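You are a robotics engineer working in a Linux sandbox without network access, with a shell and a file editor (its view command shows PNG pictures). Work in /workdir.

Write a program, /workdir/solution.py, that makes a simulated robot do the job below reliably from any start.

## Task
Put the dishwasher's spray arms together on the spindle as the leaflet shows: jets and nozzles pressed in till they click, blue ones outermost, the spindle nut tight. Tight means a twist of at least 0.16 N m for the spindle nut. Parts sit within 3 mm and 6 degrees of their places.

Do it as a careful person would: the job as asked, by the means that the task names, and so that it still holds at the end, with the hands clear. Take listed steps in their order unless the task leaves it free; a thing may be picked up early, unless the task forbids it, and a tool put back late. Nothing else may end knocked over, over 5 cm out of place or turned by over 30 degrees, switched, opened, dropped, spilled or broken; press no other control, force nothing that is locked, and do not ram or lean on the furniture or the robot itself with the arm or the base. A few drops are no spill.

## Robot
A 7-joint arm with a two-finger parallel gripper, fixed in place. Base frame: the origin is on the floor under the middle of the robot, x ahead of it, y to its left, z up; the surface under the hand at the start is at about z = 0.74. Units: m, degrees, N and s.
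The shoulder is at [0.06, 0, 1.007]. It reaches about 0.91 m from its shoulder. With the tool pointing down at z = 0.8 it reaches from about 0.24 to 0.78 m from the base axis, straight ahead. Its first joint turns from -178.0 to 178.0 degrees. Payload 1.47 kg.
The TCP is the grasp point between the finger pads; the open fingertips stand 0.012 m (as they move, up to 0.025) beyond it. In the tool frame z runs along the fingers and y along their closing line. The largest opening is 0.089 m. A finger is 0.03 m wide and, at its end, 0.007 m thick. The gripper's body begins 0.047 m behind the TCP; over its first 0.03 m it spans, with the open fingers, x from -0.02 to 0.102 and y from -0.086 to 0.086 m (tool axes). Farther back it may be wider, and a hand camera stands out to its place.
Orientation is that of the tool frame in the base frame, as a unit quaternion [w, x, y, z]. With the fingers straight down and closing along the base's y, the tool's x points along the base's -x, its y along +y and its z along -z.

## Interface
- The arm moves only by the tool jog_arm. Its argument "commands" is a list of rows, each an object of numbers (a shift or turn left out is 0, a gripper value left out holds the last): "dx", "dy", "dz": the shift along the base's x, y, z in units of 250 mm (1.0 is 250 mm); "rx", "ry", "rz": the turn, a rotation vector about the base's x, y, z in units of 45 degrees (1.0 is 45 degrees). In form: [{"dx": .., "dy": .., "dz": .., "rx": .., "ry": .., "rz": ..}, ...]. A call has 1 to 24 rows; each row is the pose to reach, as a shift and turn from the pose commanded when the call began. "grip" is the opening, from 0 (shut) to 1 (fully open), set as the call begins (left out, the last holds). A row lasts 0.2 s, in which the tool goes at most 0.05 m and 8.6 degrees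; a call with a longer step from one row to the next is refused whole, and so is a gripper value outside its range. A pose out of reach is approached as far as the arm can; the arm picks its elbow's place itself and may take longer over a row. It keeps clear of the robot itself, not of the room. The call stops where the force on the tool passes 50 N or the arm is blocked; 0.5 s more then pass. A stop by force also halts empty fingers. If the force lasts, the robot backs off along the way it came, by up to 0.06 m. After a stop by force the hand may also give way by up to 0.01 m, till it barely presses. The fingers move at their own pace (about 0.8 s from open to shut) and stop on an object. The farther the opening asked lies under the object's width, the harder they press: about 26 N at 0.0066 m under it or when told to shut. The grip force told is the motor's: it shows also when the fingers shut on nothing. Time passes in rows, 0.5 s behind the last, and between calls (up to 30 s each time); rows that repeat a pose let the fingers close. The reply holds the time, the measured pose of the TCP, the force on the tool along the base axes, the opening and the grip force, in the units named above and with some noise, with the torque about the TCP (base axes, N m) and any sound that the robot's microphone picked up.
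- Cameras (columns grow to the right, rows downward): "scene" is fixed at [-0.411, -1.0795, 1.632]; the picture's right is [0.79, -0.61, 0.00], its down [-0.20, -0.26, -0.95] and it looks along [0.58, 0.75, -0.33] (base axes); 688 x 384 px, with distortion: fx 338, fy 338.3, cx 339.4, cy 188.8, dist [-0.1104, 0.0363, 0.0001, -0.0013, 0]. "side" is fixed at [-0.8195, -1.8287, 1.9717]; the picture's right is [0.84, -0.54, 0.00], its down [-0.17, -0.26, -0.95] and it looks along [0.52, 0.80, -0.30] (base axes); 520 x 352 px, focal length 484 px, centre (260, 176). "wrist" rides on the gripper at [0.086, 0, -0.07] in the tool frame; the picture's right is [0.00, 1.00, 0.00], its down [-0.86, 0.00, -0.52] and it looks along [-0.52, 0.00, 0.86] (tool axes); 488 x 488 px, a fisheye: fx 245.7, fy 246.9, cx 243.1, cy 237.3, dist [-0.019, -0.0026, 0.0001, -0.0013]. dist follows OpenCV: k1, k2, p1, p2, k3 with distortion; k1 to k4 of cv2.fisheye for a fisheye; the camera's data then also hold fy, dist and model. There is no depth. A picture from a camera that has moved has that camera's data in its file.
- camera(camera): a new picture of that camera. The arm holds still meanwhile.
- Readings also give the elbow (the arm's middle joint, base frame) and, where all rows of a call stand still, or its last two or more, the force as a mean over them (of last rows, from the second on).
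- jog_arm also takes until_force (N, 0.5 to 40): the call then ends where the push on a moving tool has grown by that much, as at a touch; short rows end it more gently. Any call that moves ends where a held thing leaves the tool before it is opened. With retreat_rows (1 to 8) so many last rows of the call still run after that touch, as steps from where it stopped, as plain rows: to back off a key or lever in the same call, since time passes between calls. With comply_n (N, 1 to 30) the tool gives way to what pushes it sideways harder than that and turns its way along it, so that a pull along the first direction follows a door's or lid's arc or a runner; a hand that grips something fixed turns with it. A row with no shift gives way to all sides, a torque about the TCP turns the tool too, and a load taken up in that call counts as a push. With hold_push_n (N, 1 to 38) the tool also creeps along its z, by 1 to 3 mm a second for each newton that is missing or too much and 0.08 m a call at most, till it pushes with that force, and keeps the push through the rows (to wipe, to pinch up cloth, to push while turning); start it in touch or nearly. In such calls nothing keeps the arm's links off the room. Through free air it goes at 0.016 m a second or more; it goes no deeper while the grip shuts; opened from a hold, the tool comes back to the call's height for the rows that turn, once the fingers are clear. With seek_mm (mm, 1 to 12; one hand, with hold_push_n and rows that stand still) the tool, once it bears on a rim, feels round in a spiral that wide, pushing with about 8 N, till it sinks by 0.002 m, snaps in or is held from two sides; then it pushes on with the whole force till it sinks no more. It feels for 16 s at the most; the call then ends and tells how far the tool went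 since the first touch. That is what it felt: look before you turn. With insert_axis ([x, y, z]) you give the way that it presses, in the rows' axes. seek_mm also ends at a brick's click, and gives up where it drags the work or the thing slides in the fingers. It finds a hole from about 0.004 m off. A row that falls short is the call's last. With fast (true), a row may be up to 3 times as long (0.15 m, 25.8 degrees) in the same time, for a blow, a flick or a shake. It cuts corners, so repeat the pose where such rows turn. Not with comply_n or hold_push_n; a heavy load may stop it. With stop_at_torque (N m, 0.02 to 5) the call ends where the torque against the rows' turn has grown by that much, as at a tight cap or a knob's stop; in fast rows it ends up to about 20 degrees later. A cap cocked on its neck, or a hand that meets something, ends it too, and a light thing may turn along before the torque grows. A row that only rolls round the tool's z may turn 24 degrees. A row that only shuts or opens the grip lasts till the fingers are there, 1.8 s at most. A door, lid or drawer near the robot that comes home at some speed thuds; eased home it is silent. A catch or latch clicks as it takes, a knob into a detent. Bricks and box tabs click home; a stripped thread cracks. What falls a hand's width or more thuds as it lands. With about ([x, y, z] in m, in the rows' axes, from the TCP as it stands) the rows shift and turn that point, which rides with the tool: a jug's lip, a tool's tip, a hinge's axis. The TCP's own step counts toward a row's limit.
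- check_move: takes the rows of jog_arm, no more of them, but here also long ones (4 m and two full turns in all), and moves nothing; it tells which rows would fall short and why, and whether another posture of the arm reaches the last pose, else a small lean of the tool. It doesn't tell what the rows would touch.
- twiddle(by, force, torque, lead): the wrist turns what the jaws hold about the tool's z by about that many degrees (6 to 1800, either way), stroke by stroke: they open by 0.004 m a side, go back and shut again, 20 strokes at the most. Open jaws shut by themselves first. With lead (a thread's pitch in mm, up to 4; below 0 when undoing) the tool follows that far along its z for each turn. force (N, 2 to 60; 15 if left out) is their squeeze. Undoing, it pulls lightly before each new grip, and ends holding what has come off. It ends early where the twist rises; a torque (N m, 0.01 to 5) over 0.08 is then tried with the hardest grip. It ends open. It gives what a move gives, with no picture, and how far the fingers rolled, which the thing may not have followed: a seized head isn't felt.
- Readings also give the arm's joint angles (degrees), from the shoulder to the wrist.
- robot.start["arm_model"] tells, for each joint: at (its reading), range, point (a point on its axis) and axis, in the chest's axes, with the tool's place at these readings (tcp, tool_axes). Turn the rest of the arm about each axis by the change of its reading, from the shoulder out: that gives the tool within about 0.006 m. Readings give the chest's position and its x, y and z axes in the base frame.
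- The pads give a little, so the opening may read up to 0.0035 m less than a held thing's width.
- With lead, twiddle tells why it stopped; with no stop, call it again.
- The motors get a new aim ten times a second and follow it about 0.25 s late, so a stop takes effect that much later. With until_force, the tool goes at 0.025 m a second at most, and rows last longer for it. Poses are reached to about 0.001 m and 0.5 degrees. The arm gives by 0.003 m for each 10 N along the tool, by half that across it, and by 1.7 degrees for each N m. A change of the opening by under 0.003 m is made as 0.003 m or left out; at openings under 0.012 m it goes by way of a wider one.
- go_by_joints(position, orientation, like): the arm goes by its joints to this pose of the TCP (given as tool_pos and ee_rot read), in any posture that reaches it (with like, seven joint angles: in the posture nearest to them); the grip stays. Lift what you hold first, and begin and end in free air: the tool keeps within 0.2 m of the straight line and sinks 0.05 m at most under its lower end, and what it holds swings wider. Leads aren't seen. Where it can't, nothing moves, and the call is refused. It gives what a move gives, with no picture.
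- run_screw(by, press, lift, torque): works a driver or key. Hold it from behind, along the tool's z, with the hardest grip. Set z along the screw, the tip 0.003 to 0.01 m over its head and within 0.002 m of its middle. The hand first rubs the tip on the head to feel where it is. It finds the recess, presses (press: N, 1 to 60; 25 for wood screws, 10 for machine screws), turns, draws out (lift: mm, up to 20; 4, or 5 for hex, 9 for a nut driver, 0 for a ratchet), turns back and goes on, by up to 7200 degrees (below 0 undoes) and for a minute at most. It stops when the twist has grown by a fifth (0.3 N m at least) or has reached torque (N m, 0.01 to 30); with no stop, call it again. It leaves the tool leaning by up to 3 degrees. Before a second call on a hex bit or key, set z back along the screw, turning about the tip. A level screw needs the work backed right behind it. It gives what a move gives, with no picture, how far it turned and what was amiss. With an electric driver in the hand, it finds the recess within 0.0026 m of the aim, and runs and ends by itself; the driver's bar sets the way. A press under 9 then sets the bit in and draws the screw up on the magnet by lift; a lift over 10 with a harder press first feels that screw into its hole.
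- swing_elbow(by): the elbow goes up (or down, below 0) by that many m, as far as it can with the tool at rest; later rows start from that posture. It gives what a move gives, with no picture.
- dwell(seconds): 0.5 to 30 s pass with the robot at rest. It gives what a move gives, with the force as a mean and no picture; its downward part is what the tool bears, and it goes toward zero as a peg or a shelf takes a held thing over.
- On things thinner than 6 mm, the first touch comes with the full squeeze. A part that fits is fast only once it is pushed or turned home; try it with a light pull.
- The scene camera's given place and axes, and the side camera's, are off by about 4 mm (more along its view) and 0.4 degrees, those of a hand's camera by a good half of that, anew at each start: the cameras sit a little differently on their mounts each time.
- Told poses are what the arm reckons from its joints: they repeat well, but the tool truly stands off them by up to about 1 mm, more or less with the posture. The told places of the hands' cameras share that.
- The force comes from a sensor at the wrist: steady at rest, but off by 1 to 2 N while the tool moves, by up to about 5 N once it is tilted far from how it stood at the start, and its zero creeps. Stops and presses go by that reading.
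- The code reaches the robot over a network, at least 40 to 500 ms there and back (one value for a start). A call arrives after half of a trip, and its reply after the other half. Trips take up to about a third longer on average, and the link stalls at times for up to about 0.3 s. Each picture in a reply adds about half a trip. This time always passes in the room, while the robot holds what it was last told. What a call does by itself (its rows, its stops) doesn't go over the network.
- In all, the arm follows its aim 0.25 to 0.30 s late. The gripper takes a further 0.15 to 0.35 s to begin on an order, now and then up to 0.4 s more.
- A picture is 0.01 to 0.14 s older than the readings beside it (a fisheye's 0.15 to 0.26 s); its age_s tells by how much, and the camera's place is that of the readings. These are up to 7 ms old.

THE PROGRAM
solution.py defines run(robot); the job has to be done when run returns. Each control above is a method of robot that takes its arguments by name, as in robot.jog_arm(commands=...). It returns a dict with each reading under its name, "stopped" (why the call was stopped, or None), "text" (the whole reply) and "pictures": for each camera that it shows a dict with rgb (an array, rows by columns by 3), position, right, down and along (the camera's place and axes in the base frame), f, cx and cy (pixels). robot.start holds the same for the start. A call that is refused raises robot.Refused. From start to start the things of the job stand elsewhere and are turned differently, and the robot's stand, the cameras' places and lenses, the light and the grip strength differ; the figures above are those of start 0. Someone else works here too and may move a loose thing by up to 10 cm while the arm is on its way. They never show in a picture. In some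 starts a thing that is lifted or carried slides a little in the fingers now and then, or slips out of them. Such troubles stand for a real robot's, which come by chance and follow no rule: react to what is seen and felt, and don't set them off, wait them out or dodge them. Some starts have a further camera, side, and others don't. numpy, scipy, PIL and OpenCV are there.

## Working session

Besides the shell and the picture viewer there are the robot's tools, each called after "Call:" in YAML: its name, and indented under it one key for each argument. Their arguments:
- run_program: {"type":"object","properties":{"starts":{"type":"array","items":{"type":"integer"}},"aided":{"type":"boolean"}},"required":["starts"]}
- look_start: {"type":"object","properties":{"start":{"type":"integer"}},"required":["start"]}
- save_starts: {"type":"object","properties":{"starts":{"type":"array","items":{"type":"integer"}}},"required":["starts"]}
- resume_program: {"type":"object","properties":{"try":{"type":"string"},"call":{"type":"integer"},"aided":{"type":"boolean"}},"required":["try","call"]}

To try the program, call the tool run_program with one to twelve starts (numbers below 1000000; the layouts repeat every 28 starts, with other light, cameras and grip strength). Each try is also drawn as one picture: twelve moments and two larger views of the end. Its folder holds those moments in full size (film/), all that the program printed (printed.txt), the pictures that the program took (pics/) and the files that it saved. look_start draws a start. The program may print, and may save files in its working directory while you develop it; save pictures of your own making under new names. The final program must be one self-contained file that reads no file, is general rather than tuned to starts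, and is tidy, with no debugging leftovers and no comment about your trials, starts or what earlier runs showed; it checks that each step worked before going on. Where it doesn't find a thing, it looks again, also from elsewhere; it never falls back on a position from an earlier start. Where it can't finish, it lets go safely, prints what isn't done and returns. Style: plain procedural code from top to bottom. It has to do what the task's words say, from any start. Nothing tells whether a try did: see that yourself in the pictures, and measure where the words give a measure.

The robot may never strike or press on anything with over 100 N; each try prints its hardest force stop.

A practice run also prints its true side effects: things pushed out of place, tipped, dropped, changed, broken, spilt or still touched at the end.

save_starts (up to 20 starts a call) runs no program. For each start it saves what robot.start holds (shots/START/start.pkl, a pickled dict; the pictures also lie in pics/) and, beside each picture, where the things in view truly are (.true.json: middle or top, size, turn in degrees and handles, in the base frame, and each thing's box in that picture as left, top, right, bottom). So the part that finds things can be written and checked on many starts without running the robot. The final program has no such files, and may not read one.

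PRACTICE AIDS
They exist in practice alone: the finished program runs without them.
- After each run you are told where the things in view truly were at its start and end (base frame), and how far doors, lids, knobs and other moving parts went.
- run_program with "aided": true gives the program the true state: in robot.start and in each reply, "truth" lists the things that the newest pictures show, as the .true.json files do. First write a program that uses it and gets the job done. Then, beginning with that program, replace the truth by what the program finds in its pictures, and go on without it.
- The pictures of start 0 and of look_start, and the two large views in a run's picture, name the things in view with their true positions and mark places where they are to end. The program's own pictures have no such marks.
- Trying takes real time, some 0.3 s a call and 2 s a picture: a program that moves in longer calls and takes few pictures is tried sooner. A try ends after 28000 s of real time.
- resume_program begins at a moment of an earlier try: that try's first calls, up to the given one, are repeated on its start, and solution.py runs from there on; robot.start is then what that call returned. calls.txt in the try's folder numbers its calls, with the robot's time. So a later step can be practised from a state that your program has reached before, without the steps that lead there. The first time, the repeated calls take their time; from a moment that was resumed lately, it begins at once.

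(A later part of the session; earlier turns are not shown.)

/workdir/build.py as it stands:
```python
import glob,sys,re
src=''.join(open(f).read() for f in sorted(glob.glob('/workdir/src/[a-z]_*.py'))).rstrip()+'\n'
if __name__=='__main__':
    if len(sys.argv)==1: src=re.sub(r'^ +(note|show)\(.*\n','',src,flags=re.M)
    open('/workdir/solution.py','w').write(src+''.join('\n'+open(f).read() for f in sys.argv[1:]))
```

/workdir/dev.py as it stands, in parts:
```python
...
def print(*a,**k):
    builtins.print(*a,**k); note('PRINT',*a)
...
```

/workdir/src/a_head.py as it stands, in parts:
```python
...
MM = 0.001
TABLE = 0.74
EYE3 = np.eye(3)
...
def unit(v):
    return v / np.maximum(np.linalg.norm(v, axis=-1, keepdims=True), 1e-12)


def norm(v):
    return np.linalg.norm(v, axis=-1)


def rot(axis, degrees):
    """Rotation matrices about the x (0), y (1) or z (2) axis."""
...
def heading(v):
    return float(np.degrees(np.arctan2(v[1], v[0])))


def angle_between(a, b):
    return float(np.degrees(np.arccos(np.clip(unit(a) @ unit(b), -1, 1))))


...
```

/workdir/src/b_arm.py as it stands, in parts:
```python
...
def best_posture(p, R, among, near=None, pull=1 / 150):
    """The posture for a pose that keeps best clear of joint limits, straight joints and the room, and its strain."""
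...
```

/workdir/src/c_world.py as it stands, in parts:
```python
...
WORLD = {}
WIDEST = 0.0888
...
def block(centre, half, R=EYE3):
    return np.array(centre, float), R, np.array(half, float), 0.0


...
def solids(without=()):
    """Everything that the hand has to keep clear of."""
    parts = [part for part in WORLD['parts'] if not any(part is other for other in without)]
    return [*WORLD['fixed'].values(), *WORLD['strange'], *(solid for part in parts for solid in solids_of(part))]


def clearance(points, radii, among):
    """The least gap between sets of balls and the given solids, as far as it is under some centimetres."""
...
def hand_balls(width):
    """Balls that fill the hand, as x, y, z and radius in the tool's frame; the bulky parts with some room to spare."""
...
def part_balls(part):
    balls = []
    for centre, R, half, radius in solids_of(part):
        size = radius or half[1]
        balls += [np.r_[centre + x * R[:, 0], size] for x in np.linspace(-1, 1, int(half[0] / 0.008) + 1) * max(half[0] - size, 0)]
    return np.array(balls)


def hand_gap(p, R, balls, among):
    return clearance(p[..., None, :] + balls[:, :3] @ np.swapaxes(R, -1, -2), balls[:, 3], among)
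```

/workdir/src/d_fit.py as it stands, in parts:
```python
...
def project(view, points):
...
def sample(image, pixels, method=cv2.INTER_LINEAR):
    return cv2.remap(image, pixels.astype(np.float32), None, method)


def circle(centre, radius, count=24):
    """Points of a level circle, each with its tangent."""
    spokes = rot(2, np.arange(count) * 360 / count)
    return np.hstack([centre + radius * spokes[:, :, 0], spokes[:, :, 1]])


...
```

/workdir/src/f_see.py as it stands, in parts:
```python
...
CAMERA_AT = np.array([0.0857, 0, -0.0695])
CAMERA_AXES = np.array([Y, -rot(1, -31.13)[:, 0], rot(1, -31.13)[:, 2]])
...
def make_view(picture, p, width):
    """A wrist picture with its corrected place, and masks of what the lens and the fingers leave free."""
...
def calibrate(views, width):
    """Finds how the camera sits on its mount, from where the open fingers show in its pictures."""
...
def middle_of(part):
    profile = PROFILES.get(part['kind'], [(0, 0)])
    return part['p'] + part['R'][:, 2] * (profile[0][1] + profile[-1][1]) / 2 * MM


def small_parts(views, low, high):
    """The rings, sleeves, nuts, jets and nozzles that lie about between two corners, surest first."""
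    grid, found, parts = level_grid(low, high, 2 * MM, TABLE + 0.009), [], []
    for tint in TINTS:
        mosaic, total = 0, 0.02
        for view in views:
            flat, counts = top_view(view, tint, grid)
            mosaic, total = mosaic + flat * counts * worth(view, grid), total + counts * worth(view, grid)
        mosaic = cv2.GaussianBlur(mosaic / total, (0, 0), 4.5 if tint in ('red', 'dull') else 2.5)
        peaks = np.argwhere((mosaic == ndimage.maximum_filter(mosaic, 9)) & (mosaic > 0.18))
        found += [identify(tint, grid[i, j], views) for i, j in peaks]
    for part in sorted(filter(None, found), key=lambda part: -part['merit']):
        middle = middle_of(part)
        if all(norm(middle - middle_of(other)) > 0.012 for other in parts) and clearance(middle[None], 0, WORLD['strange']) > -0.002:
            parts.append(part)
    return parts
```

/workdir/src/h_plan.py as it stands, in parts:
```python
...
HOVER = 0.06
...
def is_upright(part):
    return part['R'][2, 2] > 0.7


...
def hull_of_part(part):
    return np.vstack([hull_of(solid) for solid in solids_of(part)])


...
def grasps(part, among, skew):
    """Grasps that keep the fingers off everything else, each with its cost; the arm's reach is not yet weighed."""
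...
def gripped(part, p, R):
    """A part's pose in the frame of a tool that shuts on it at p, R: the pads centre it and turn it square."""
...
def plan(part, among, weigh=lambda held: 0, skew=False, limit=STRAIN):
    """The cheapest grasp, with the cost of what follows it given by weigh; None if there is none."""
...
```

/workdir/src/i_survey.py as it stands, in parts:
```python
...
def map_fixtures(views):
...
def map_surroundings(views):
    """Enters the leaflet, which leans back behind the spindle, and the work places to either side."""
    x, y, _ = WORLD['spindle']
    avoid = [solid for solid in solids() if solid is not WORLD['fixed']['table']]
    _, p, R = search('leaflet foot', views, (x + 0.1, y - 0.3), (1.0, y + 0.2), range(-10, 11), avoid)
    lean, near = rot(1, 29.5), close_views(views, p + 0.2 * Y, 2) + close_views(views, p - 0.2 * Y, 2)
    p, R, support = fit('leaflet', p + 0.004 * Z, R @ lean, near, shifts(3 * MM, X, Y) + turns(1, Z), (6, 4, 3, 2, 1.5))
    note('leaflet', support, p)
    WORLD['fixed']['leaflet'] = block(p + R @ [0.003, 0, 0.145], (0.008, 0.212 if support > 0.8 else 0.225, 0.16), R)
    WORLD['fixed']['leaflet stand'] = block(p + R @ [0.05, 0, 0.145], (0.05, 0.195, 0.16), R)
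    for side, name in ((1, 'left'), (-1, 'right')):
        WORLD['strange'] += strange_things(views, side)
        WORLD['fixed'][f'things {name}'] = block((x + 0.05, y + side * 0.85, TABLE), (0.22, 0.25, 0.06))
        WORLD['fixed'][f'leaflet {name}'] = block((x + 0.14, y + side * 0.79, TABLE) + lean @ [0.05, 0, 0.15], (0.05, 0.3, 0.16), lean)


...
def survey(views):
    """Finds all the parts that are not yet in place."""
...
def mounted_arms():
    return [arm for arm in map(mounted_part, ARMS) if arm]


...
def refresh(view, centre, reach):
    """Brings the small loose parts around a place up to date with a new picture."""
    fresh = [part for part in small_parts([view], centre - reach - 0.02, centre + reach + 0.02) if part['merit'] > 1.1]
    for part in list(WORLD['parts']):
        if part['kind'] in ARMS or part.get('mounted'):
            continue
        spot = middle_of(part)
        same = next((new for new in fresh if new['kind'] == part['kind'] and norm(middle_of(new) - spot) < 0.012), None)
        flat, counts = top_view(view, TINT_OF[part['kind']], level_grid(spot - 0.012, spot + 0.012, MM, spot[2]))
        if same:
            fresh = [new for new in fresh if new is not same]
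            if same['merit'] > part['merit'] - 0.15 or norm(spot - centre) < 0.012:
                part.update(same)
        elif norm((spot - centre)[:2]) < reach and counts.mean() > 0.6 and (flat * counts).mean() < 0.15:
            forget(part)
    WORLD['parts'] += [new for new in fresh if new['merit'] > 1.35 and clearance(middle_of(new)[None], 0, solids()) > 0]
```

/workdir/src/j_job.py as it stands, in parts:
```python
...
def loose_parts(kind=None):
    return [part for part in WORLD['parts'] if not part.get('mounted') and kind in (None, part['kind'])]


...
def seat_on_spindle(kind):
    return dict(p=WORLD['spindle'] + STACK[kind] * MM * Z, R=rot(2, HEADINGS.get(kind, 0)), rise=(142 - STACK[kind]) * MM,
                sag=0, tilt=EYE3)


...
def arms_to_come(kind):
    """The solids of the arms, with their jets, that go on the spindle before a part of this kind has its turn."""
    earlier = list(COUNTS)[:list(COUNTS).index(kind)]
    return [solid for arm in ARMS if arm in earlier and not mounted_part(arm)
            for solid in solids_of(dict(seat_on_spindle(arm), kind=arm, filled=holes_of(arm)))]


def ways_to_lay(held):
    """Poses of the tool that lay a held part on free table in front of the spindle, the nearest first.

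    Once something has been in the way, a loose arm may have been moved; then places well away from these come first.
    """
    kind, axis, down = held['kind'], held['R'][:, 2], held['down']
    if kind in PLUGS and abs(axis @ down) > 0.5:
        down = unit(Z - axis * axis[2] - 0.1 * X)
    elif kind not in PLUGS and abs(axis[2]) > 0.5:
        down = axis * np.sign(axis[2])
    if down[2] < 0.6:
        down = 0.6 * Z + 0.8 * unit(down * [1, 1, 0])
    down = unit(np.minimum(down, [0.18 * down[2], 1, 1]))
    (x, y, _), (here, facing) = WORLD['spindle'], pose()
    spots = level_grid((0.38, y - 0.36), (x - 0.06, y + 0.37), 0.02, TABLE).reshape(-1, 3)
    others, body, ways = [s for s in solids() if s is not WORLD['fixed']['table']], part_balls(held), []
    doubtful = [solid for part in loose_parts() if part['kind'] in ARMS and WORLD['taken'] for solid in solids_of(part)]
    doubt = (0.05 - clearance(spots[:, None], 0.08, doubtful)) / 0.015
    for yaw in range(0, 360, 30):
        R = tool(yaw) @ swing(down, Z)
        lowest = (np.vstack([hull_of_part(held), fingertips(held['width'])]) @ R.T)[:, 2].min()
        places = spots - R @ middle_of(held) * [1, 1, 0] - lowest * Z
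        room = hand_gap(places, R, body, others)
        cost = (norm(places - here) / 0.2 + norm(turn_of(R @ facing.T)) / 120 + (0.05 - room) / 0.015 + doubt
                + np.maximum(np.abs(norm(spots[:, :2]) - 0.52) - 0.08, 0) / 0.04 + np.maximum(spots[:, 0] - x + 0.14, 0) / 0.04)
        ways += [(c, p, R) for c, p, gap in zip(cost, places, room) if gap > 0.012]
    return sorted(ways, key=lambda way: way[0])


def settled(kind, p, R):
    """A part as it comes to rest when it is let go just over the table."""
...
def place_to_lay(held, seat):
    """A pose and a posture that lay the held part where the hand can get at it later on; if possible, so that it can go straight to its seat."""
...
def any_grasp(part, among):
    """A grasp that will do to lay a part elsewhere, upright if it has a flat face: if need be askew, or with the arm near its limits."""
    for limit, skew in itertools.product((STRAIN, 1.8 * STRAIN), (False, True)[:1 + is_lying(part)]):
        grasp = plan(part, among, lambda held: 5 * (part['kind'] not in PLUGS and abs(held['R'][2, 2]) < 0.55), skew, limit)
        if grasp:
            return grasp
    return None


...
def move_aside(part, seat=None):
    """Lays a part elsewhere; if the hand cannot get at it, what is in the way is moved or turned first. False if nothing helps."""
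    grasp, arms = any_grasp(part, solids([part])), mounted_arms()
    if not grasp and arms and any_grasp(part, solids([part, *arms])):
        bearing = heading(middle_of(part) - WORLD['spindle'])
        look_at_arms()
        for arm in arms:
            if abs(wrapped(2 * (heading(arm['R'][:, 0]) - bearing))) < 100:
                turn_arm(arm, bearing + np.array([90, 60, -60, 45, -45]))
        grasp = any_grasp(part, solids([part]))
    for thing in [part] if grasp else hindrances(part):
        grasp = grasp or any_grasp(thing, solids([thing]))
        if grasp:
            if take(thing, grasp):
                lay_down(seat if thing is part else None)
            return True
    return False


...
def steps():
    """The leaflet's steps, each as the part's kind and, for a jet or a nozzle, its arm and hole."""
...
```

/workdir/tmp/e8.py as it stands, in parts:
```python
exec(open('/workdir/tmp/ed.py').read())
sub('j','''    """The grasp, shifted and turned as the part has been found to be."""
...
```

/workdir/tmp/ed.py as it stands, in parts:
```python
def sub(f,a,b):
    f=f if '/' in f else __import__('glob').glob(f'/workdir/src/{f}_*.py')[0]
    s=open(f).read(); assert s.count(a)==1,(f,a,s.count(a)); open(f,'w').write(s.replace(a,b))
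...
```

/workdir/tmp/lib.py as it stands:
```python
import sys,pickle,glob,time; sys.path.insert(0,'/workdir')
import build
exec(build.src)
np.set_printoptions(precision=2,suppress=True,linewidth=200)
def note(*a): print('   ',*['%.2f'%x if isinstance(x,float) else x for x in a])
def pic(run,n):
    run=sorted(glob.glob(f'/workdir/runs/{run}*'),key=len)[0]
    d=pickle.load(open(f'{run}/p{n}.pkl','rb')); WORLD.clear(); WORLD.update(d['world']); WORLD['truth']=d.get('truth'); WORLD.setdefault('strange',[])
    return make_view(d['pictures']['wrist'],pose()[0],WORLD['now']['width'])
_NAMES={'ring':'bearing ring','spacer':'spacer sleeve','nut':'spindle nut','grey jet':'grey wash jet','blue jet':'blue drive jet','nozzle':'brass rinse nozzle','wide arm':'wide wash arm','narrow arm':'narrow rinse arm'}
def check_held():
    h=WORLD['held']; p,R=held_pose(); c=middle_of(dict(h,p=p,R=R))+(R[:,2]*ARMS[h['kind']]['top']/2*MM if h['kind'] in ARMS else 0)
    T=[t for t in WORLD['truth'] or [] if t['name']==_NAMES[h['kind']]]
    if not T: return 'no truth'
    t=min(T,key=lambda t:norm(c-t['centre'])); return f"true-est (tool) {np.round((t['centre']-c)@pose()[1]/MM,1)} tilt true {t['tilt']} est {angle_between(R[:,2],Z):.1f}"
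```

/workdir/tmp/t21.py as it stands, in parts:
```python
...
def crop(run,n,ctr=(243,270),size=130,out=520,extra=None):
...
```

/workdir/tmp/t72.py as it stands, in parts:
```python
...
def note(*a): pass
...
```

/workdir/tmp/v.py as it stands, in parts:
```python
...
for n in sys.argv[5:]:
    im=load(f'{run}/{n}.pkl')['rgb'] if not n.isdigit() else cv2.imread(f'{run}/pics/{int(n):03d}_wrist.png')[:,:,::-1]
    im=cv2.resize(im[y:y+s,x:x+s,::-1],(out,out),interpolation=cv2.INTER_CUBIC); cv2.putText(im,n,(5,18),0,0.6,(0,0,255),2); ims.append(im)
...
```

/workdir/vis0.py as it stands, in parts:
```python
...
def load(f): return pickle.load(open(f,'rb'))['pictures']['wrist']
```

```bash
cd /workdir; cat > tmp/mont.py <<'EOF'
import sys,glob
from PIL import Image, ImageDraw
run=sys.argv[1]; ns=[int(a) for a in sys.argv[3:]]; cols=min(4,len(ns))
W=Image.new('RGB',(488*cols,400*((len(ns)+cols-1)//cols)))
for i,n in enumerate(ns):
    im=Image.open(f'/workdir/runs/{run}/pics/{n:03d}_wrist.png').convert('RGB').crop((0,0,488,400)); ImageDraw.Draw(im).text((5,5),str(n),fill='yellow')
    W.paste(im,(i%cols*488,i//cols*400))
W.save(sys.argv[2])
EOF
cd runs/042_start300021; grep -n twiddle calls.txt; n=$(grep -n twiddle calls.txt | head -1 | cut -d: -f1); sed -n "$((n-50)),$((n+22))p" calls.txt | paste - - - - | cut -c1-200; ls pics/*_wrist.png | sed 's/pics\///;s/_wrist.png//' | awk '$1>480 && $1<680' | tr '\n' ' '; grep -c camera calls.txt; ls pics/*_wrist.png | wc -l
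```

```text
524:524 1102.3 s twiddle
526:526 1166.1 s twiddle
528:528 1229.7 s twiddle
530:530 1293.9 s twiddle
532:532 1357.8 s twiddle
534:534 1429.6 s twiddle
474 917.6 s jog_arm	475 920.8 s go_by_joints	476 920.9 s camera	477 923.2 s jog_arm
478 925.7 s jog_arm	479 925.9 s camera	480 927.5 s jog_arm	481 930.8 s jog_arm
482 963.0 s go_by_joints	483 964.6 s jog_arm	484 964.7 s camera	485 967.9 s jog_arm
486 969.2 s jog_arm	487 970.5 s jog_arm	488 975.1 s jog_arm	489 976.5 s jog_arm
490 979.6 s go_by_joints	491 980.8 s jog_arm	492 980.9 s camera	493 982.4 s jog_arm
494 984.9 s jog_arm	495 985.0 s camera	496 986.2 s jog_arm	497 987.7 s jog_arm
498 991.0 s jog_arm	499 995.1 s go_by_joints	500 996.4 s jog_arm	501 996.5 s camera
502 999.8 s jog_arm	503 1001.1 s jog_arm	504 1002.4 s jog_arm	505 1005.3 s jog_arm
506 1006.7 s jog_arm	507 1008.5 s go_by_joints	508 1008.7 s camera	509 1012.1 s go_by_joints
510 1012.3 s camera	511 1013.9 s jog_arm	512 1016.4 s jog_arm	513 1016.5 s camera
514 1017.7 s jog_arm	515 1019.8 s jog_arm	516 1023.1 s jog_arm	517 1025.2 s go_by_joints
518 1026.8 s jog_arm	519 1027.0 s camera	520 1028.3 s jog_arm	521 1030.2 s jog_arm
522 1034.3 s jog_arm	523 1035.8 s jog_arm	524 1102.3 s twiddle	525 1102.5 s camera
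526 1166.1 s twiddle	527 1166.3 s camera	528 1229.7 s twiddle	529 1229.8 s camera
530 1293.9 s twiddle	531 1294.0 s camera	532 1357.8 s twiddle	533 1358.0 s camera
534 1429.6 s twiddle	535 1431.2 s dwell	536 1433.3 s jog_arm	537 1435.0 s jog_arm
538 1436.6 s go_by_joints	539 1438.3 s jog_arm	540 1438.5 s camera	541 1439.6 s jog_arm
542 1442.0 s go_by_joints	543 1442.2 s camera	544 1444.0 s jog_arm	545 1444.1 s camera
546 1446.3 s jog_arm			
496 499 502 510 513 515 517 520 522 524 526 528 531 534 537 543 551 554 560 567 569 573 579 586 589 592 594 597 605 608 610 612 614 616 618 620 622 624 626 644 648 651 654 656 658 660 662 664 666 175
176
```

```bash
cd /workdir/runs/042_start300021; python3 - <<'EOF'
import glob,json
cams=[l.split()[0] for l in open('calls.txt') if 'camera' in l]
pics=sorted(glob.glob('pics/*_wrist.json'))[1:]
for c,p in zip(cams,pics):
    if 470<int(c)<545: print(c,p[5:8],json.load(open(p))['position'])
EOF
```

```text
473 531 [0.6205, -0.1051, 1.06]
476 534 [0.8101, -0.3332, 0.9152]
479 537 [0.8095, -0.3349, 0.8549]
484 543 [0.5571, -0.3383, 0.8897]
492 551 [0.5074, -0.293, 0.9377]
495 554 [0.5074, -0.2934, 0.8775]
501 560 [0.5104, -0.2386, 0.8626]
508 567 [0.5454, -0.3271, 0.895]
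510 569 [0.5496, -0.325, 0.8951]
513 573 [0.5503, -0.3247, 0.8352]
519 579 [0.72, -0.0541, 0.9807]
525 586 [0.5664, -0.0828, 0.9509]
527 589 [0.5669, -0.0818, 0.9519]
529 592 [0.5679, -0.0802, 0.9525]
531 594 [0.5668, -0.0792, 0.9537]
533 597 [0.5681, -0.0782, 0.9541]
540 605 [0.6203, -0.1048, 1.0605]
543 608 [0.73, -0.4194, 1.0009]
```

```bash
cd /workdir; python3 tmp/mont.py 042_start300021 tmp/m.png 569 573 579 586 589 594 597 605
```

```text
(no output)
```

View /workdir/tmp/m.png

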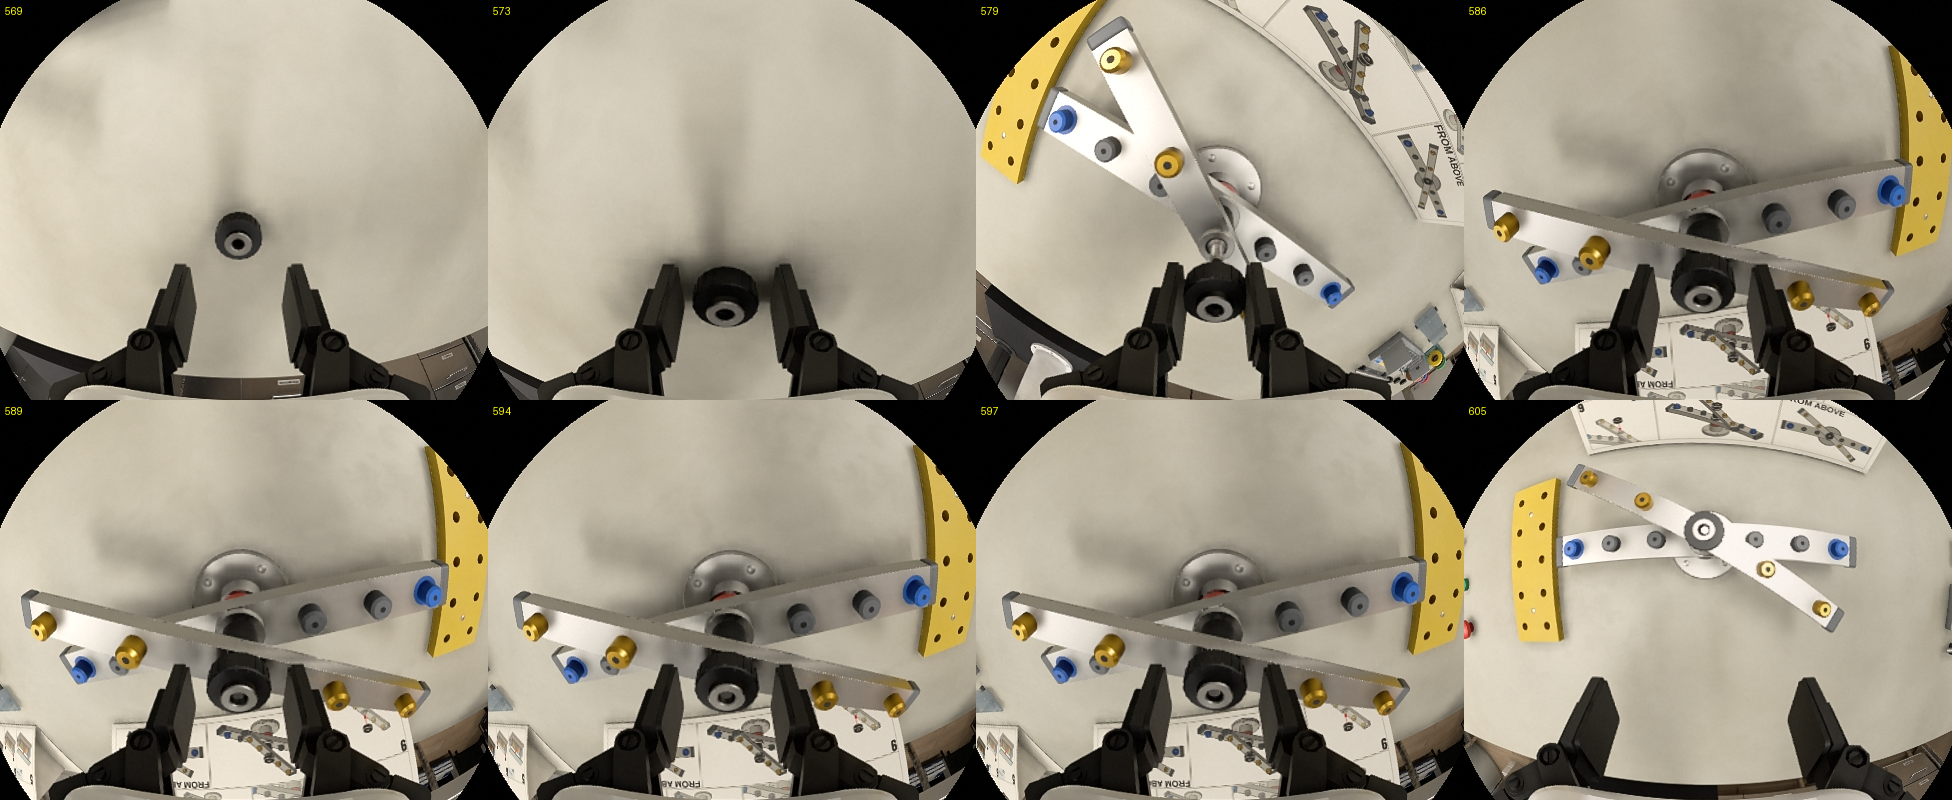

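```bash
cd /workdir; cat > tmp/replay.py <<'EOF'
exec(open('/workdir/tmp/lib.py').read())
import json
from PIL import Image
def stored(run):
    out=[]
    for f in sorted(glob.glob(f'/workdir/runs/{run}/pics/*_wrist.json'))[1:]:
        d=json.load(open(f)); d['rgb']=np.array(Image.open(f[:-4]+'png').convert('RGB')); d['n']=int(f[-14:-11])
        R=np.array([d['right'],d['down'],d['along']]).T@CAMERA_AXES
        d['p']=np.array(d['position'])-R@np.array([0.086,0,-0.07]); out.append(d)
    return out
def begin(run):
    P=stored(run)
    WORLD.clear()
    WORLD.update(eye=CAMERA_AT, axes=CAMERA_AXES, parts=[], strange=[], held=None, failed=[], taken=[], clicked=False, failures=0, todo=[s[0] for s in steps()],
        fixed={'table': block((0.65, 0, TABLE - 0.1), (0.42, 1.5, 0.1))}, now={'joint angles':[-32,20,29,109,4,44,39],'width':WIDEST})
    V=lambda k:[make_view(d,d['p'],WIDEST) for d in P[k]]
    calibrate(V(slice(0,2)),WIDEST); map_fixtures(V(slice(0,2))); survey(V(slice(2,10)))
    return P
EOF
cat > tmp/t91.py <<'EOF'
exec(open('/workdir/tmp/replay.py').read())
P=begin('042_start300015')
print(WORLD['fixed']['leaflet'])
part=max(loose_parts('nozzle'),key=lambda p:p['p'][0]); print(part['p'].round(4),heading(part['R'][:,2]),part['merit'])
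print('gap to leaflet',clearance(middle_of(part)[None],0,[WORLD['fixed']['leaflet']]),clearance(middle_of(part)[None],0,[WORLD['fixed']['leaflet stand']]))
among=solids([part])
print('lift',hand_gap(np.arange(0.03, 0.15, 0.01)[:, None] * Z, EYE3, part_balls(part), among))
for f in (0,3,5):
    WORLD['failures']=f
    for skew in (False,True):
        G=grasps(part,among,skew); print(f,skew,len(G),[(round(g['cost'],1),round(best_posture(g['p'],g['R'],among)[1],1),round(best_posture(g['p']+HOVER*Z,g['R'],among)[1],1)) for g in G[:8]])
    print(any_grasp(part,among))
print([d['n'] for d in P][:14],[d['n'] for d in P][-30:])
EOF
python3 tmp/t91.py; python3 tmp/mont.py 042_start300015 tmp/m.png $(ls runs/042_start300015/pics/*_wrist.png | sed 's/.*pics\///;s/_wrist.png//' | sed -n '6,7p;' | sed 's/^0*//') $(ls runs/042_start300015/pics/*_wrist.png | sed 's/.*pics\///;s/_wrist.png//' | tail -n 8 | head -2)
```

```text
    locate rack 0.90
    locate foot 0.75
    locate rack 0.93
    locate foot 0.71
    locate wide arm 0.80
    locate narrow arm 0.77
    leaflet 0.70 [ 0.82 -0.05  0.74]
(array([ 0.89, -0.05,  0.87]), array([[ 0.87, -0.  ,  0.49],
       [ 0.  ,  1.  ,  0.  ],
       [-0.49,  0.  ,  0.87]]), array([0.01, 0.23, 0.16]), 0.0)
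[0.87 0.19 0.75] -48.09445622494262 1.5781240036649469
gap to leaflet 0.0329105982870394 0.044260137451660325
lift [ 0.01  0.01  0.01  0.   -0.   -0.   -0.   -0.   -0.    0.    0.01  0.01]
0 False 0 []
0 True 0 []
None
3 False 0 []
3 True 0 []
None
5 False 0 []
5 True 2 [(np.float64(9.2), inf, inf), (np.float64(9.3), inf, inf)]
None
[3, 6, 10, 12, 15, 17, 20, 22, 25, 27, 31, 35, 41, 57] [476, 483, 486, 488, 490, 492, 494, 496, 498, 500, 505, 508, 510, 512, 514, 516, 518, 520, 522, 524, 526, 533, 536, 538, 540, 542, 544, 546, 548, 550]
```

View /workdir/tmp/m.png

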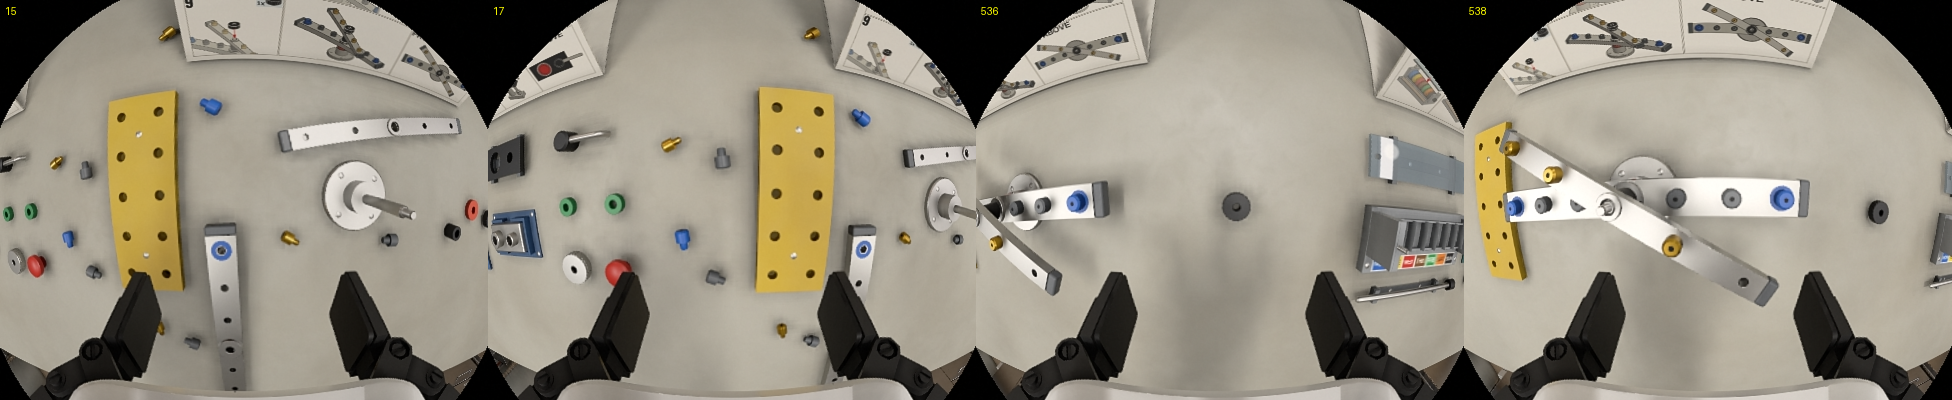

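```bash
cd /workdir; cat > tmp/t92.py <<'EOF'
exec(open('/workdir/tmp/replay.py').read())
from multiprocessing import Pool
def one(run):
    notes=[]
    globals()['note']=lambda *a:notes.append(a)
    try: begin(run)
    except Exception as e: return run,str(e)
    c,R,h,_=WORLD['fixed']['leaflet']; p=c-R@[0.003,0,0.145]
    s=[a for a in notes if a[0]=='leaflet'][0][1]
    return run,int(run.split('start')[1])%28,'%.2f'%s,np.round((p-WORLD['spindle'])/MM,1),round(heading(R[:,1])-90,1),np.round(WORLD['spindle'][:2]/MM,1)
runs=[r.split('/')[-1] for r in sorted(glob.glob('/workdir/runs/039_*')+glob.glob('/workdir/runs/04[0-2]_*'))]
with Pool(4) as pool:
    for r in sorted(pool.map(one,runs),key=lambda r:str(r[2:3])): print(*r)
EOF
nproc; OMP_NUM_THREADS=1 python3 tmp/t92.py
```

```text
2
042_start300012 20 0.56 [162.1   2.9   4. ] 1.2 [650.2  -5.7]
039_start1017 9 0.68 [167.8  -1.2   4. ] -0.0 [ 650.6 -104.9]
040_start1020 12 0.68 [121.1  26.4   4. ] -6.3 [ 650.7 -105. ]
042_start300015 23 0.70 [167.9  -0.    4. ] 0.3 [651.6 -54.2]
042_start300036 16 0.71 [167.8  -0.1   4. ] -0.1 [ 651.5 -104.3]
041_start20036 16 0.74 [168.    0.6   4. ] 0.1 [ 651.2 -105.9]
039_start1014 6 0.76 [157.6  31.7   4. ] 1.6 [648.  193.4]
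040_start1028 20 0.76 [164.3  10.6   4. ] 1.7 [650.  -4.]
039_start1019 11 0.80 [145.5   1.2   4. ] 1.1 [650.9  -5.2]
039_start1009 1 0.82 [148.3 -37.4   4. ] -1.9 [ 649.5 -104.9]
039_start1016 8 0.83 [133.1 -10.1   4. ] -5.4 [649.9  95.6]
041_start20026 6 0.83 [157.3  32.2   4. ] 1.8 [650.7 194.8]
039_start1022 14 0.84 [167.9   0.3   4. ] -0.2 [ 700.2 -104.7]
041_start1033 25 0.84 [168.9  -0.5   4. ] -0.1 [652.3 -55.2]
041_start20021 1 0.84 [148.3 -38.4   4. ] -2.1 [ 649.7 -106.5]
041_start20001 9 0.85 [168.4   1.    4. ] 0.1 [ 651.7 -104.7]
042_start300018 26 0.85 [167.9  -0.7   4. ] -0.1 [ 650.4 -205.3]
040_start1015 7 0.86 [156.8 -66.5   4. ] 3.4 [ 698.6 -155.1]
039_start1013 5 0.88 [171.3   6.9   4. ] -0.1 [ 651.7 -104.3]
039_start1021 13 0.88 [164.7  29.1   4. ] 0.3 [ 651.1 -105. ]
040_start1029 21 0.88 [151.6  89.2   4. ] 2.6 [ 651. -156.]
040_start1018 10 0.89 [168.    0.2   4. ] -0.0 [650.8  -4.3]
040_start1026 18 0.89 [149.7 -17.7   4. ] 4.2 [ 652.  -104.7]
042_start300033 13 0.89 [164.5  29.2   4. ] 0.2 [ 652.  -105.1]
039_start1012 4 0.91 [168.2  -0.7   4. ] -0.1 [650.9  94.9]
040_start1027 19 0.91 [167.3  -0.    4. ] -0.0 [650.   -4.8]
041_start1032 24 0.91 [166.9  20.2   4. ] -0.4 [ 649.5 -154.6]
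042_start300009 17 0.91 [168.1  -0.2   4. ] -0.0 [ 651.  -105.1]
042_start300024 4 0.91 [168.1  -0.1   4. ] -0.1 [650.5  93.8]
042_start300030 10 0.91 [167.3  -0.3   4. ] -0.1 [650.1  -4.6]
041_start20016 24 0.92 [168.   19.9   4. ] -0.3 [ 650.  -154.5]
040_start1024 16 0.93 [167.4  -0.    4. ] -0.0 [ 650.5 -106.6]
041_start20006 14 0.93 [167.7  -0.    4. ] -0.1 [ 701.5 -105. ]
041_start1034 26 0.95 [166.4   0.1   4. ] 0.0 [ 650.2 -203.6]
042_start300006 14 0.95 [168.3  -0.5   4. ] 0.1 [ 701.2 -105.1]
042_start300027 7 0.95 [157.2 -57.6   4. ] 3.5 [ 700.  -155.1]
040_start1030 22 0.96 [149.   -9.1   4. ] 2.2 [ 650.  -103.7]
039_start1008 0 0.97 [ 160.3 -109.1    4. ] -1.1 [ 649.1 -203.8]
040_start1025 17 0.97 [167.8  -0.    4. ] 0.0 [ 651.2 -104.3]
041_start1035 27 0.97 [152.    9.4   4. ] 2.8 [651.   -3.9]
039_start1010 2 0.98 [167.7  -0.1   4. ] -0.0 [ 649.2 -206.5]
040_start1011 3 0.98 [168.3  19.2   4. ] -0.8 [648.7  95.4]
042_start300003 11 0.99 [145.    1.6   4. ] 1.1 [649.   -4.4]
039_start1031 23 1.00 [167.5  -0.2   4. ] -0.1 [649.6 -55.6]
040_start1023 15 1.00 [167.4   0.    4. ] -0.2 [ 648.2 -156.2]
041_start20011 19 1.00 [167.3  -0.    4. ] -0.1 [651.   -4.9]
041_start20031 11 1.00 [145.1   1.3   4. ] 1.0 [648.8  -5.3]
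042_start300021 1 1.00 [148.4 -38.1   4. ] -2.1 [ 650.  -104.4]
```

```bash
cd /workdir; cp -r src tmp/src_042; grep -n "note(\|show(" src/i_survey.py src/f_see.py | head -20; python3 - <<'EOF'
exec(open('tmp/ed.py').read())
# leaflet margin
sub('i','''    WORLD['fixed']['leaflet'] = block(p + R @ [0.003, 0, 0.145], (0.008, 0.212 if support > 0.8 else 0.225, 0.16), R)
''','''    WORLD['fixed']['leaflet'] = block(p + R @ [0.003, 0, 0.145], (0.008, 0.212, 0.16), R)
    if support < 0.8:
        WORLD['fixed']['leaflet margin'] = block(p + R @ [0.003, 0, 0.145], (0.008, 0.225, 0.16), R)
''')
sub('j','''    grasp, arms = any_grasp(part, solids([part])), mounted_arms()
''','''    grasp, arms = any_grasp(part, solids([part])), mounted_arms()
    if not grasp and WORLD['fixed'].pop('leaflet margin', None):
        grasp = any_grasp(part, solids([part]))
''')
# nut's faces
sub('f','''def small_parts(views, low, high):''','''def faced(part, views, axis=Z):
    """The part as it is; a nut with its axis pointing away from its metal face, or near the given one if no face shows."""
    if part['kind'] != 'nut':
        return part
    p, R = part['p'], part['R']
    other_end, vote = 2 * middle_of(part) - p, 0.001 * R[:, 2] @ axis
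    for view in views:
        away = view['eye'] - middle_of(part)
        slant = unit(away) @ R[:, 2]
        rings = [project(view, (other_end if slant > 0 else p) + circle(0 * Z, r * MM)[:, :3] @ R.T)[None] for r in (7, 13)]
        if abs(slant) > 0.35 and sample(view['clear'], rings[1]).mean() > 0.8:
            inner, outer = (np.median(sample(view['rgb'], ring)) for ring in rings)
            note('face', slant, norm(away), inner, outer)
            vote += slant * (0.2 / norm(away)) ** 2 * (-1 if inner > 1.25 * outer + 10 else 1)
    return part if vote >= 0 else dict(part, p=other_end, R=R @ rot(0, 180))


def small_parts(views, low, high):''')
sub('f','''            parts.append(part)
    return parts''','''            parts.append(faced(part, views))
    return parts''')
sub('i','''                part.update(same)''','''                part.update(faced(same, [view], part['R'][:, 2]))''')
# turning it over
sub('j','''def ways_to_lay(held):''','''def way_up(held):
    """The direction in the tool's frame that has to point down for a held nut to come to rest upright, or a quarter turn nearer to that.

    None if the hand cannot lean so far.
    """
    base = -held['R'][:, 2]
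    down = rot(1, np.clip(np.degrees(np.arctan2(base[0], base[2])), -53, 27))[:, 2]
    return down if angle_between(base, down) < max(angle_between(base, held['down']) - 70, 30) else None


def ways_to_lay(held):''')
sub('j','''    down = unit(np.minimum(down, [0.18 * down[2], 1, 1]))
''','''    down = unit(np.minimum(down, [0.18 * down[2], 1, 1]))
    if kind == 'nut' and way_up(held) is not None:
        down = way_up(held)
''')
sub('j','''askew, or with the arm near its limits."""
''','''askew, or with the arm near its limits."""
    if part['kind'] == 'nut' and not is_upright(part):
        grasp = plan(part, among, lambda held: np.inf if way_up(held) is None else 0)
        if grasp:
            return grasp
''')
EOF
cat > tmp/t93.py <<'EOF'
exec(open('/workdir/tmp/replay.py').read())
from multiprocessing import Pool
def one(run):
    notes=[]
    globals()['note']=lambda *a:notes.append(a)
    P=begin(run); out=[]
    nut=loose_parts('nut')[0]
    f=[a for a in notes if a[0]=='face']
    out.append(('survey',round(nut['R'][2,2]),' '.join('%d/%d'%(a[3],a[4]) for a in f)))
    WORLD['parts']=[]
    for d in P[-6:]:
        v=make_view(d,d['p'],0.046)
        if 0.80<d['p'][2]<0.84 and v['R'][2,2]<-0.99:
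            notes.clear()
            for part in small_parts([v],d['p']-0.03,d['p']+0.03):
                if part['kind']=='nut': out.append((d['n'],round(part['R'][2,2]),' '.join('%d/%d'%(a[3],a[4]) for a in notes if a[0]=='face')))
    return run,out
runs=[r.split('/')[-1] for r in sorted(glob.glob('/workdir/runs/039_*')+glob.glob('/workdir/runs/04[0-2]_*'))]
with Pool(2) as pool:
    for r in pool.map(one,runs): print(r[0],*[' '.join(map(str,o))+' |' for o in r[1]])
EOF
OMP_NUM_THREADS=1 python3 tmp/t93.py
```

```text
src/i_survey.py:16:    note('locate', kind, score)
src/i_survey.py:63:    note('leaflet', support, p)
src/i_survey.py:136:        note('arm', arm['kind'], support, (p - seat) / MM, heading(R[:, 0]), R[2, :2] * 57.3)
039_start1008 survey 1 95/93 84/83 94/97 82/89 81/83 84/84 | 576 1 43/45 |
039_start1009 survey 1 112/111 94/92 98/95 89/91 | 448 1 46/50 |
039_start1010 survey 1 102/101 87/86 91/87 | 468 1 68/67 |
039_start1012 survey 1 95/95 87/86 78/83 88/88 96/94 | 477 1 52/51 |
039_start1013 survey 1 107/106 116/114 78/81 94/95 92/93 | 596 1 43/43 |
039_start1014 survey 1 80/90 68/75 73/85 68/91 85/105 85/90 106/107 64/68 | 535 1 36/37 |
039_start1016 survey 1 84/83 88/87 86/86 85/87 95/92 78/75 | 512 1 38/41 |
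039_start1017 survey 1 103/102 89/101 74/84 100/104 | 475 1 45/46 |
039_start1019 survey 1 70/69 74/72 | 483 1 41/40 |
039_start1021 survey 1 85/84 95/95 80/90 85/84 66/66 | 615 1 47/47 |
039_start1022 survey 1 61/59 78/77 87/86 79/79 98/97 | 466 1 38/42 |
039_start1031 survey 1 80/77 71/69 70/68 88/86 | 437 1 36/39 |
040_start1011 survey 1 67/63 73/73 89/90 86/83 86/83 | 534 1 37/41 |
040_start1015 survey 1 44/42 72/73 105/106 90/86 85/81 92/89 5/4 110/111 141/141 104/104 | 486 1 48/48 |
040_start1018 survey 1 93/90 124/119 134/136 140/140 161/160 | 461 1 79/86 |
040_start1020 survey 1 81/82 72/70 87/88 87/96 94/94 107/105 71/74 | 557 1 40/42 |
040_start1023 survey 1 105/103 90/90 86/88 | 630 1 41/44 |
040_start1024 survey 1 95/95 111/109 94/95 100/99 71/74 | 575 1 39/41 |
040_start1025 survey 1 56/54 73/74 71/83 84/87 97/97 | 635 1 37/42 |
040_start1026 survey 1 67/67 75/79 68/71 84/85 | 513 1 35/37 |
040_start1027 survey 1 89/88 101/100 78/77 78/81 82/84 82/84 | 471 1 40/40 |
040_start1028 survey 1 79/78 86/84 101/92 95/102 82/83 78/77 57/56 |
040_start1029 survey 1 82/82 62/61 70/74 62/69 74/77 103/103 77/77 | 517 1 36/37 |
040_start1030 survey 1 114/112 99/95 105/104 87/85 101/97 | 460 1 49/50 |
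041_start1032 survey 1 107/105 85/86 83/88 70/72 | 440 1 47/48 |
041_start1033 survey 1 78/79 75/73 70/76 93/99 81/80 94/91 | 502 1 41/43 |
041_start1034 survey 1 69/72 74/84 84/92 85/92 | 537 1 39/41 |
041_start1035 survey 1 83/80 90/87 87/87 75/73 94/91 81/79 | 573 1 36/41 |
041_start20001 survey 1 80/79 85/83 76/76 85/83 | 510 1 34/37 |
041_start20006 survey 1 84/84 104/107 101/113 96/97 116/117 7/9 124/124 | 491 1 53/57 |
041_start20011 survey 1 91/91 95/94 87/86 82/83 79/79 59/62 | 497 1 42/42 |
041_start20016 survey 1 107/106 102/99 105/105 87/84 | 482 1 47/49 |
041_start20021 survey 1 119/118 108/109 128/135 81/80 | 458 1 45/48 |
041_start20026 survey 1 90/92 64/62 77/79 71/78 76/82 84/86 114/113 81/84 | 644 1 40/42 |
041_start20031 survey 1 69/66 71/68 | 466 1 41/42 |
041_start20036 survey 1 91/93 114/112 91/97 105/105 80/84 | 547 1 45/46 |
042_start300003 survey 1 78/77 84/81 | 469 1 44/45 |
042_start300006 survey 1 59/62 70/75 79/90 88/90 100/100 4/3 105/105 | 503 1 36/40 |
042_start300009 survey 1 61/59 98/96 81/86 99/100 105/104 | 518 1 47/52 |
042_start300012 survey 1 96/94 98/101 105/124 117/129 84/84 90/88 72/70 | 563 1 45/46 |
042_start300015 survey 1 79/78 74/72 76/75 80/78 |
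042_start300018 survey 1 76/73 73/70 76/73 78/77 | 555 1 32/33 |
042_start300021 survey 1 115/112 83/80 90/90 84/80 |
042_start300024 survey 1 74/74 86/84 89/87 91/92 75/77 | 540 1 47/48 |
042_start300027 survey 1 48/51 63/72 81/84 85/84 82/80 93/94 4/5 | 493 1 42/41 |
042_start300030 survey 1 70/68 75/76 85/89 90/89 109/108 | 547 1 39/43 |
042_start300033 survey 1 91/90 92/91 80/90 74/75 70/72 | 512 1 60/59 |
042_start300036 survey 1 89/92 97/97 92/99 86/90 69/73 | 578 1 42/46 |
```

```bash
cd /workdir; cat > tmp/t94.py <<'EOF'
exec(open('/workdir/tmp/replay.py').read())
_n=note
note=lambda *a:_n(*a) if a[0]=='face' else None
P=begin('042_start300021'); D={d['n']:d for d in P}
WORLD['parts']=[]
V=[make_view(D[n],D[n]['p'],WIDEST) for n in (513,515,517,520,522,524,526,528)]
print('survey')
for part in small_parts(V,np.array([0.7,-0.5]),np.array([0.95,-0.2])): print(part['kind'],part['p'].round(3),part['R'][:,2].round(2),round(part['merit'],2))
for n in (534,551,567,569):
    print(n); d=D[n]
    for part in small_parts([make_view(d,d['p'],0.046)],d['p']-0.05,d['p']+0.05): print(part['kind'],part['p'].round(3),part['R'][:,2].round(2),round(part['merit'],2))
nut=part; WORLD['parts']=[nut]
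for k in range(3):
    t=time.time(); g=any_grasp(nut,solids([nut])); 
    held=dict(gripped(nut,g['p'],g['R']),width=0.032,origin=middle_of(nut)); print('grasp',g['p'].round(3),g['R'][:,2].round(2),round(g['total'],1),way_up(held))
    WORLD.update(parts=[],held=held); x,y,z,w=Rotation.from_matrix(g['R']).as_quat(); WORLD['now'].update(tool_pos=g['p']+HOVER*Z,ee_rot=[w,x,y,z])
    p,R,q=place_to_lay(held,seat_on_spindle('nut')); print('lay',p.round(3),R[:,2].round(2),'axis',(R@held['R'])[:,2].round(2),'lowest',hull_of_part(dict(held,p=p+R@held['p'],R=R@held['R']))[:,2].min()-TABLE,'table gap',hand_gap(p,R,np.array([b for b in hand_balls(0.044) if b[2]<-0.045]),[WORLD['fixed']['table']]),round(time.time()-t),'s')
    nut=settled('nut',p+R@held['p'],R@held['R']); WORLD.update(parts=[nut],held=None)
    if is_upright(nut): break
P=begin('042_start300015')
part=max(loose_parts('nozzle'),key=lambda p:p['p'][0]); print(part['p'].round(4))
WORLD['fixed'].pop('leaflet margin')
for f in (0,3,5):
    WORLD['failures']=f
    for name,among in (('now',solids([part])),('later',[*WORLD['fixed'].values()]+arms_to_come('nozzle'))):
        g=any_grasp(part,among); print(f,name,g and (g['skew'],round(g['cost'],1),round(g['total'],1),g['R'][:,2].round(2)))
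EOF
time python3 tmp/t94.py
```

```text
    face 0.97 0.29 115.67676 112.78711
    face 0.86 0.33 83.38818 80.75049
    face 0.59 0.48 90.43164 90.28516
    face 0.74 0.38 84.01367 80.83301
survey
    face 0.39 0.30 124.65332 125.90039
    face -0.64 0.44 34.316406 31.760742
nut [ 0.75 -0.3   0.76] [-0.4  -0.92  0.  ] 1.32
534
nut [ 0.75 -0.3   0.76] [-0.37 -0.93  0.03] 1.2
nut [ 0.69 -0.31  0.76] [-0.33 -0.94  0.01] 0.86
nut [ 0.73 -0.27  0.76] [0.37 0.93 0.02] 0.78
551
nut [ 0.49 -0.31  0.76] [0.5  0.87 0.01] 1.07
567
    face 0.88 0.17 65.95654 41.085938
nut [ 0.46 -0.32  0.76] [ 0. -0. -1.] 1.1
569
    face 0.86 0.17 63.410156 48.628906
nut [ 0.46 -0.32  0.74] [0. 0. 1.] 1.04
grasp [ 0.46 -0.32  0.77] [ 0.  0. -1.] 0.1 [-0.  0.  1.]
lay [ 0.46 -0.36  0.77] [ 0.  0. -1.] axis [0. 0. 1.] lowest 0.0 table gap 0.05 2 s
    face 0.99 0.29 79.8584 78.09424
    face 0.76 0.37 74.68555 72.64844
    face 0.70 0.40 76.984375 75.38379
    face 0.87 0.32 80.4375 78.54932
[0.87 0.19 0.75]
0 now (True, np.float64(6.8), np.float64(7.0), array([ 0.75, -0.43, -0.5 ]))
0 later (True, np.float64(6.8), np.float64(7.0), array([ 0.75, -0.43, -0.5 ]))
3 now (True, np.float64(6.8), np.float64(7.0), array([ 0.75, -0.43, -0.5 ]))
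3 later (True, np.float64(6.8), np.float64(7.0), array([ 0.75, -0.43, -0.5 ]))
5 now (True, np.float64(6.8), np.float64(7.0), array([ 0.75, -0.43, -0.5 ]))
5 later (True, np.float64(6.8), np.float64(7.0), array([ 0.75, -0.43, -0.5 ]))
real	1m11.851s
user	1m10.624s
sys	0m1.114s
```

```bash
cd /workdir; cat > tmp/t95.py <<'EOF'
exec(open('/workdir/tmp/replay.py').read())
note=lambda *a:None
P=begin('042_start300021'); D={d['n']:d for d in P}
WORLD['parts']=[]
pickle.dump((dict(WORLD),{n:D[n] for n in D if 505<n<610}),open('tmp/nut21.pkl','wb'))
tiles=[]
for n in (534,537,543,551,554,560,567,569,573):
    d=D[n]; v=make_view(d,d['p'],0.046)
    ps=[p for p in small_parts([v],d['p']-0.05,d['p']+0.05) if p['kind']=='nut'] if n in (534,551,567,569) else []
    c=project(v,middle_of(ps[0])) if ps else np.array([243,295.])
    x0,y0=int(c[0])-45,int(c[1])-45
    t=cv2.resize(np.clip(d['rgb'][y0:y0+90,x0:x0+90]*1.6,0,255).astype(np.uint8),None,fx=4,fy=4,interpolation=cv2.INTER_CUBIC)
    for part in ps[:1]:
        for h in (0,18):
            for r in ((7,13,16) if (v['eye']-middle_of(part))@part['R'][:,2]*(h-9)>0 else (16,)):
                for q in project(v,part['p']+circle(h*MM*Z,r*MM)[:,:3]@part['R'].T): cv2.circle(t,tuple(map(int,(q-[x0,y0]+0.5)*4)),1,(255,0,0),-1)
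    cv2.putText(t,str(n),(5,20),0,0.7,(255,255,0),2); tiles.append(t)
tiles.append(tiles[-1]*0)
Image.fromarray(np.vstack([np.hstack(tiles[:5]),np.hstack(tiles[5:])])).save('tmp/m.png')
EOF
time python3 tmp/t95.py
```

```text
real	0m20.775s
user	0m20.423s
sys	0m0.554s
```

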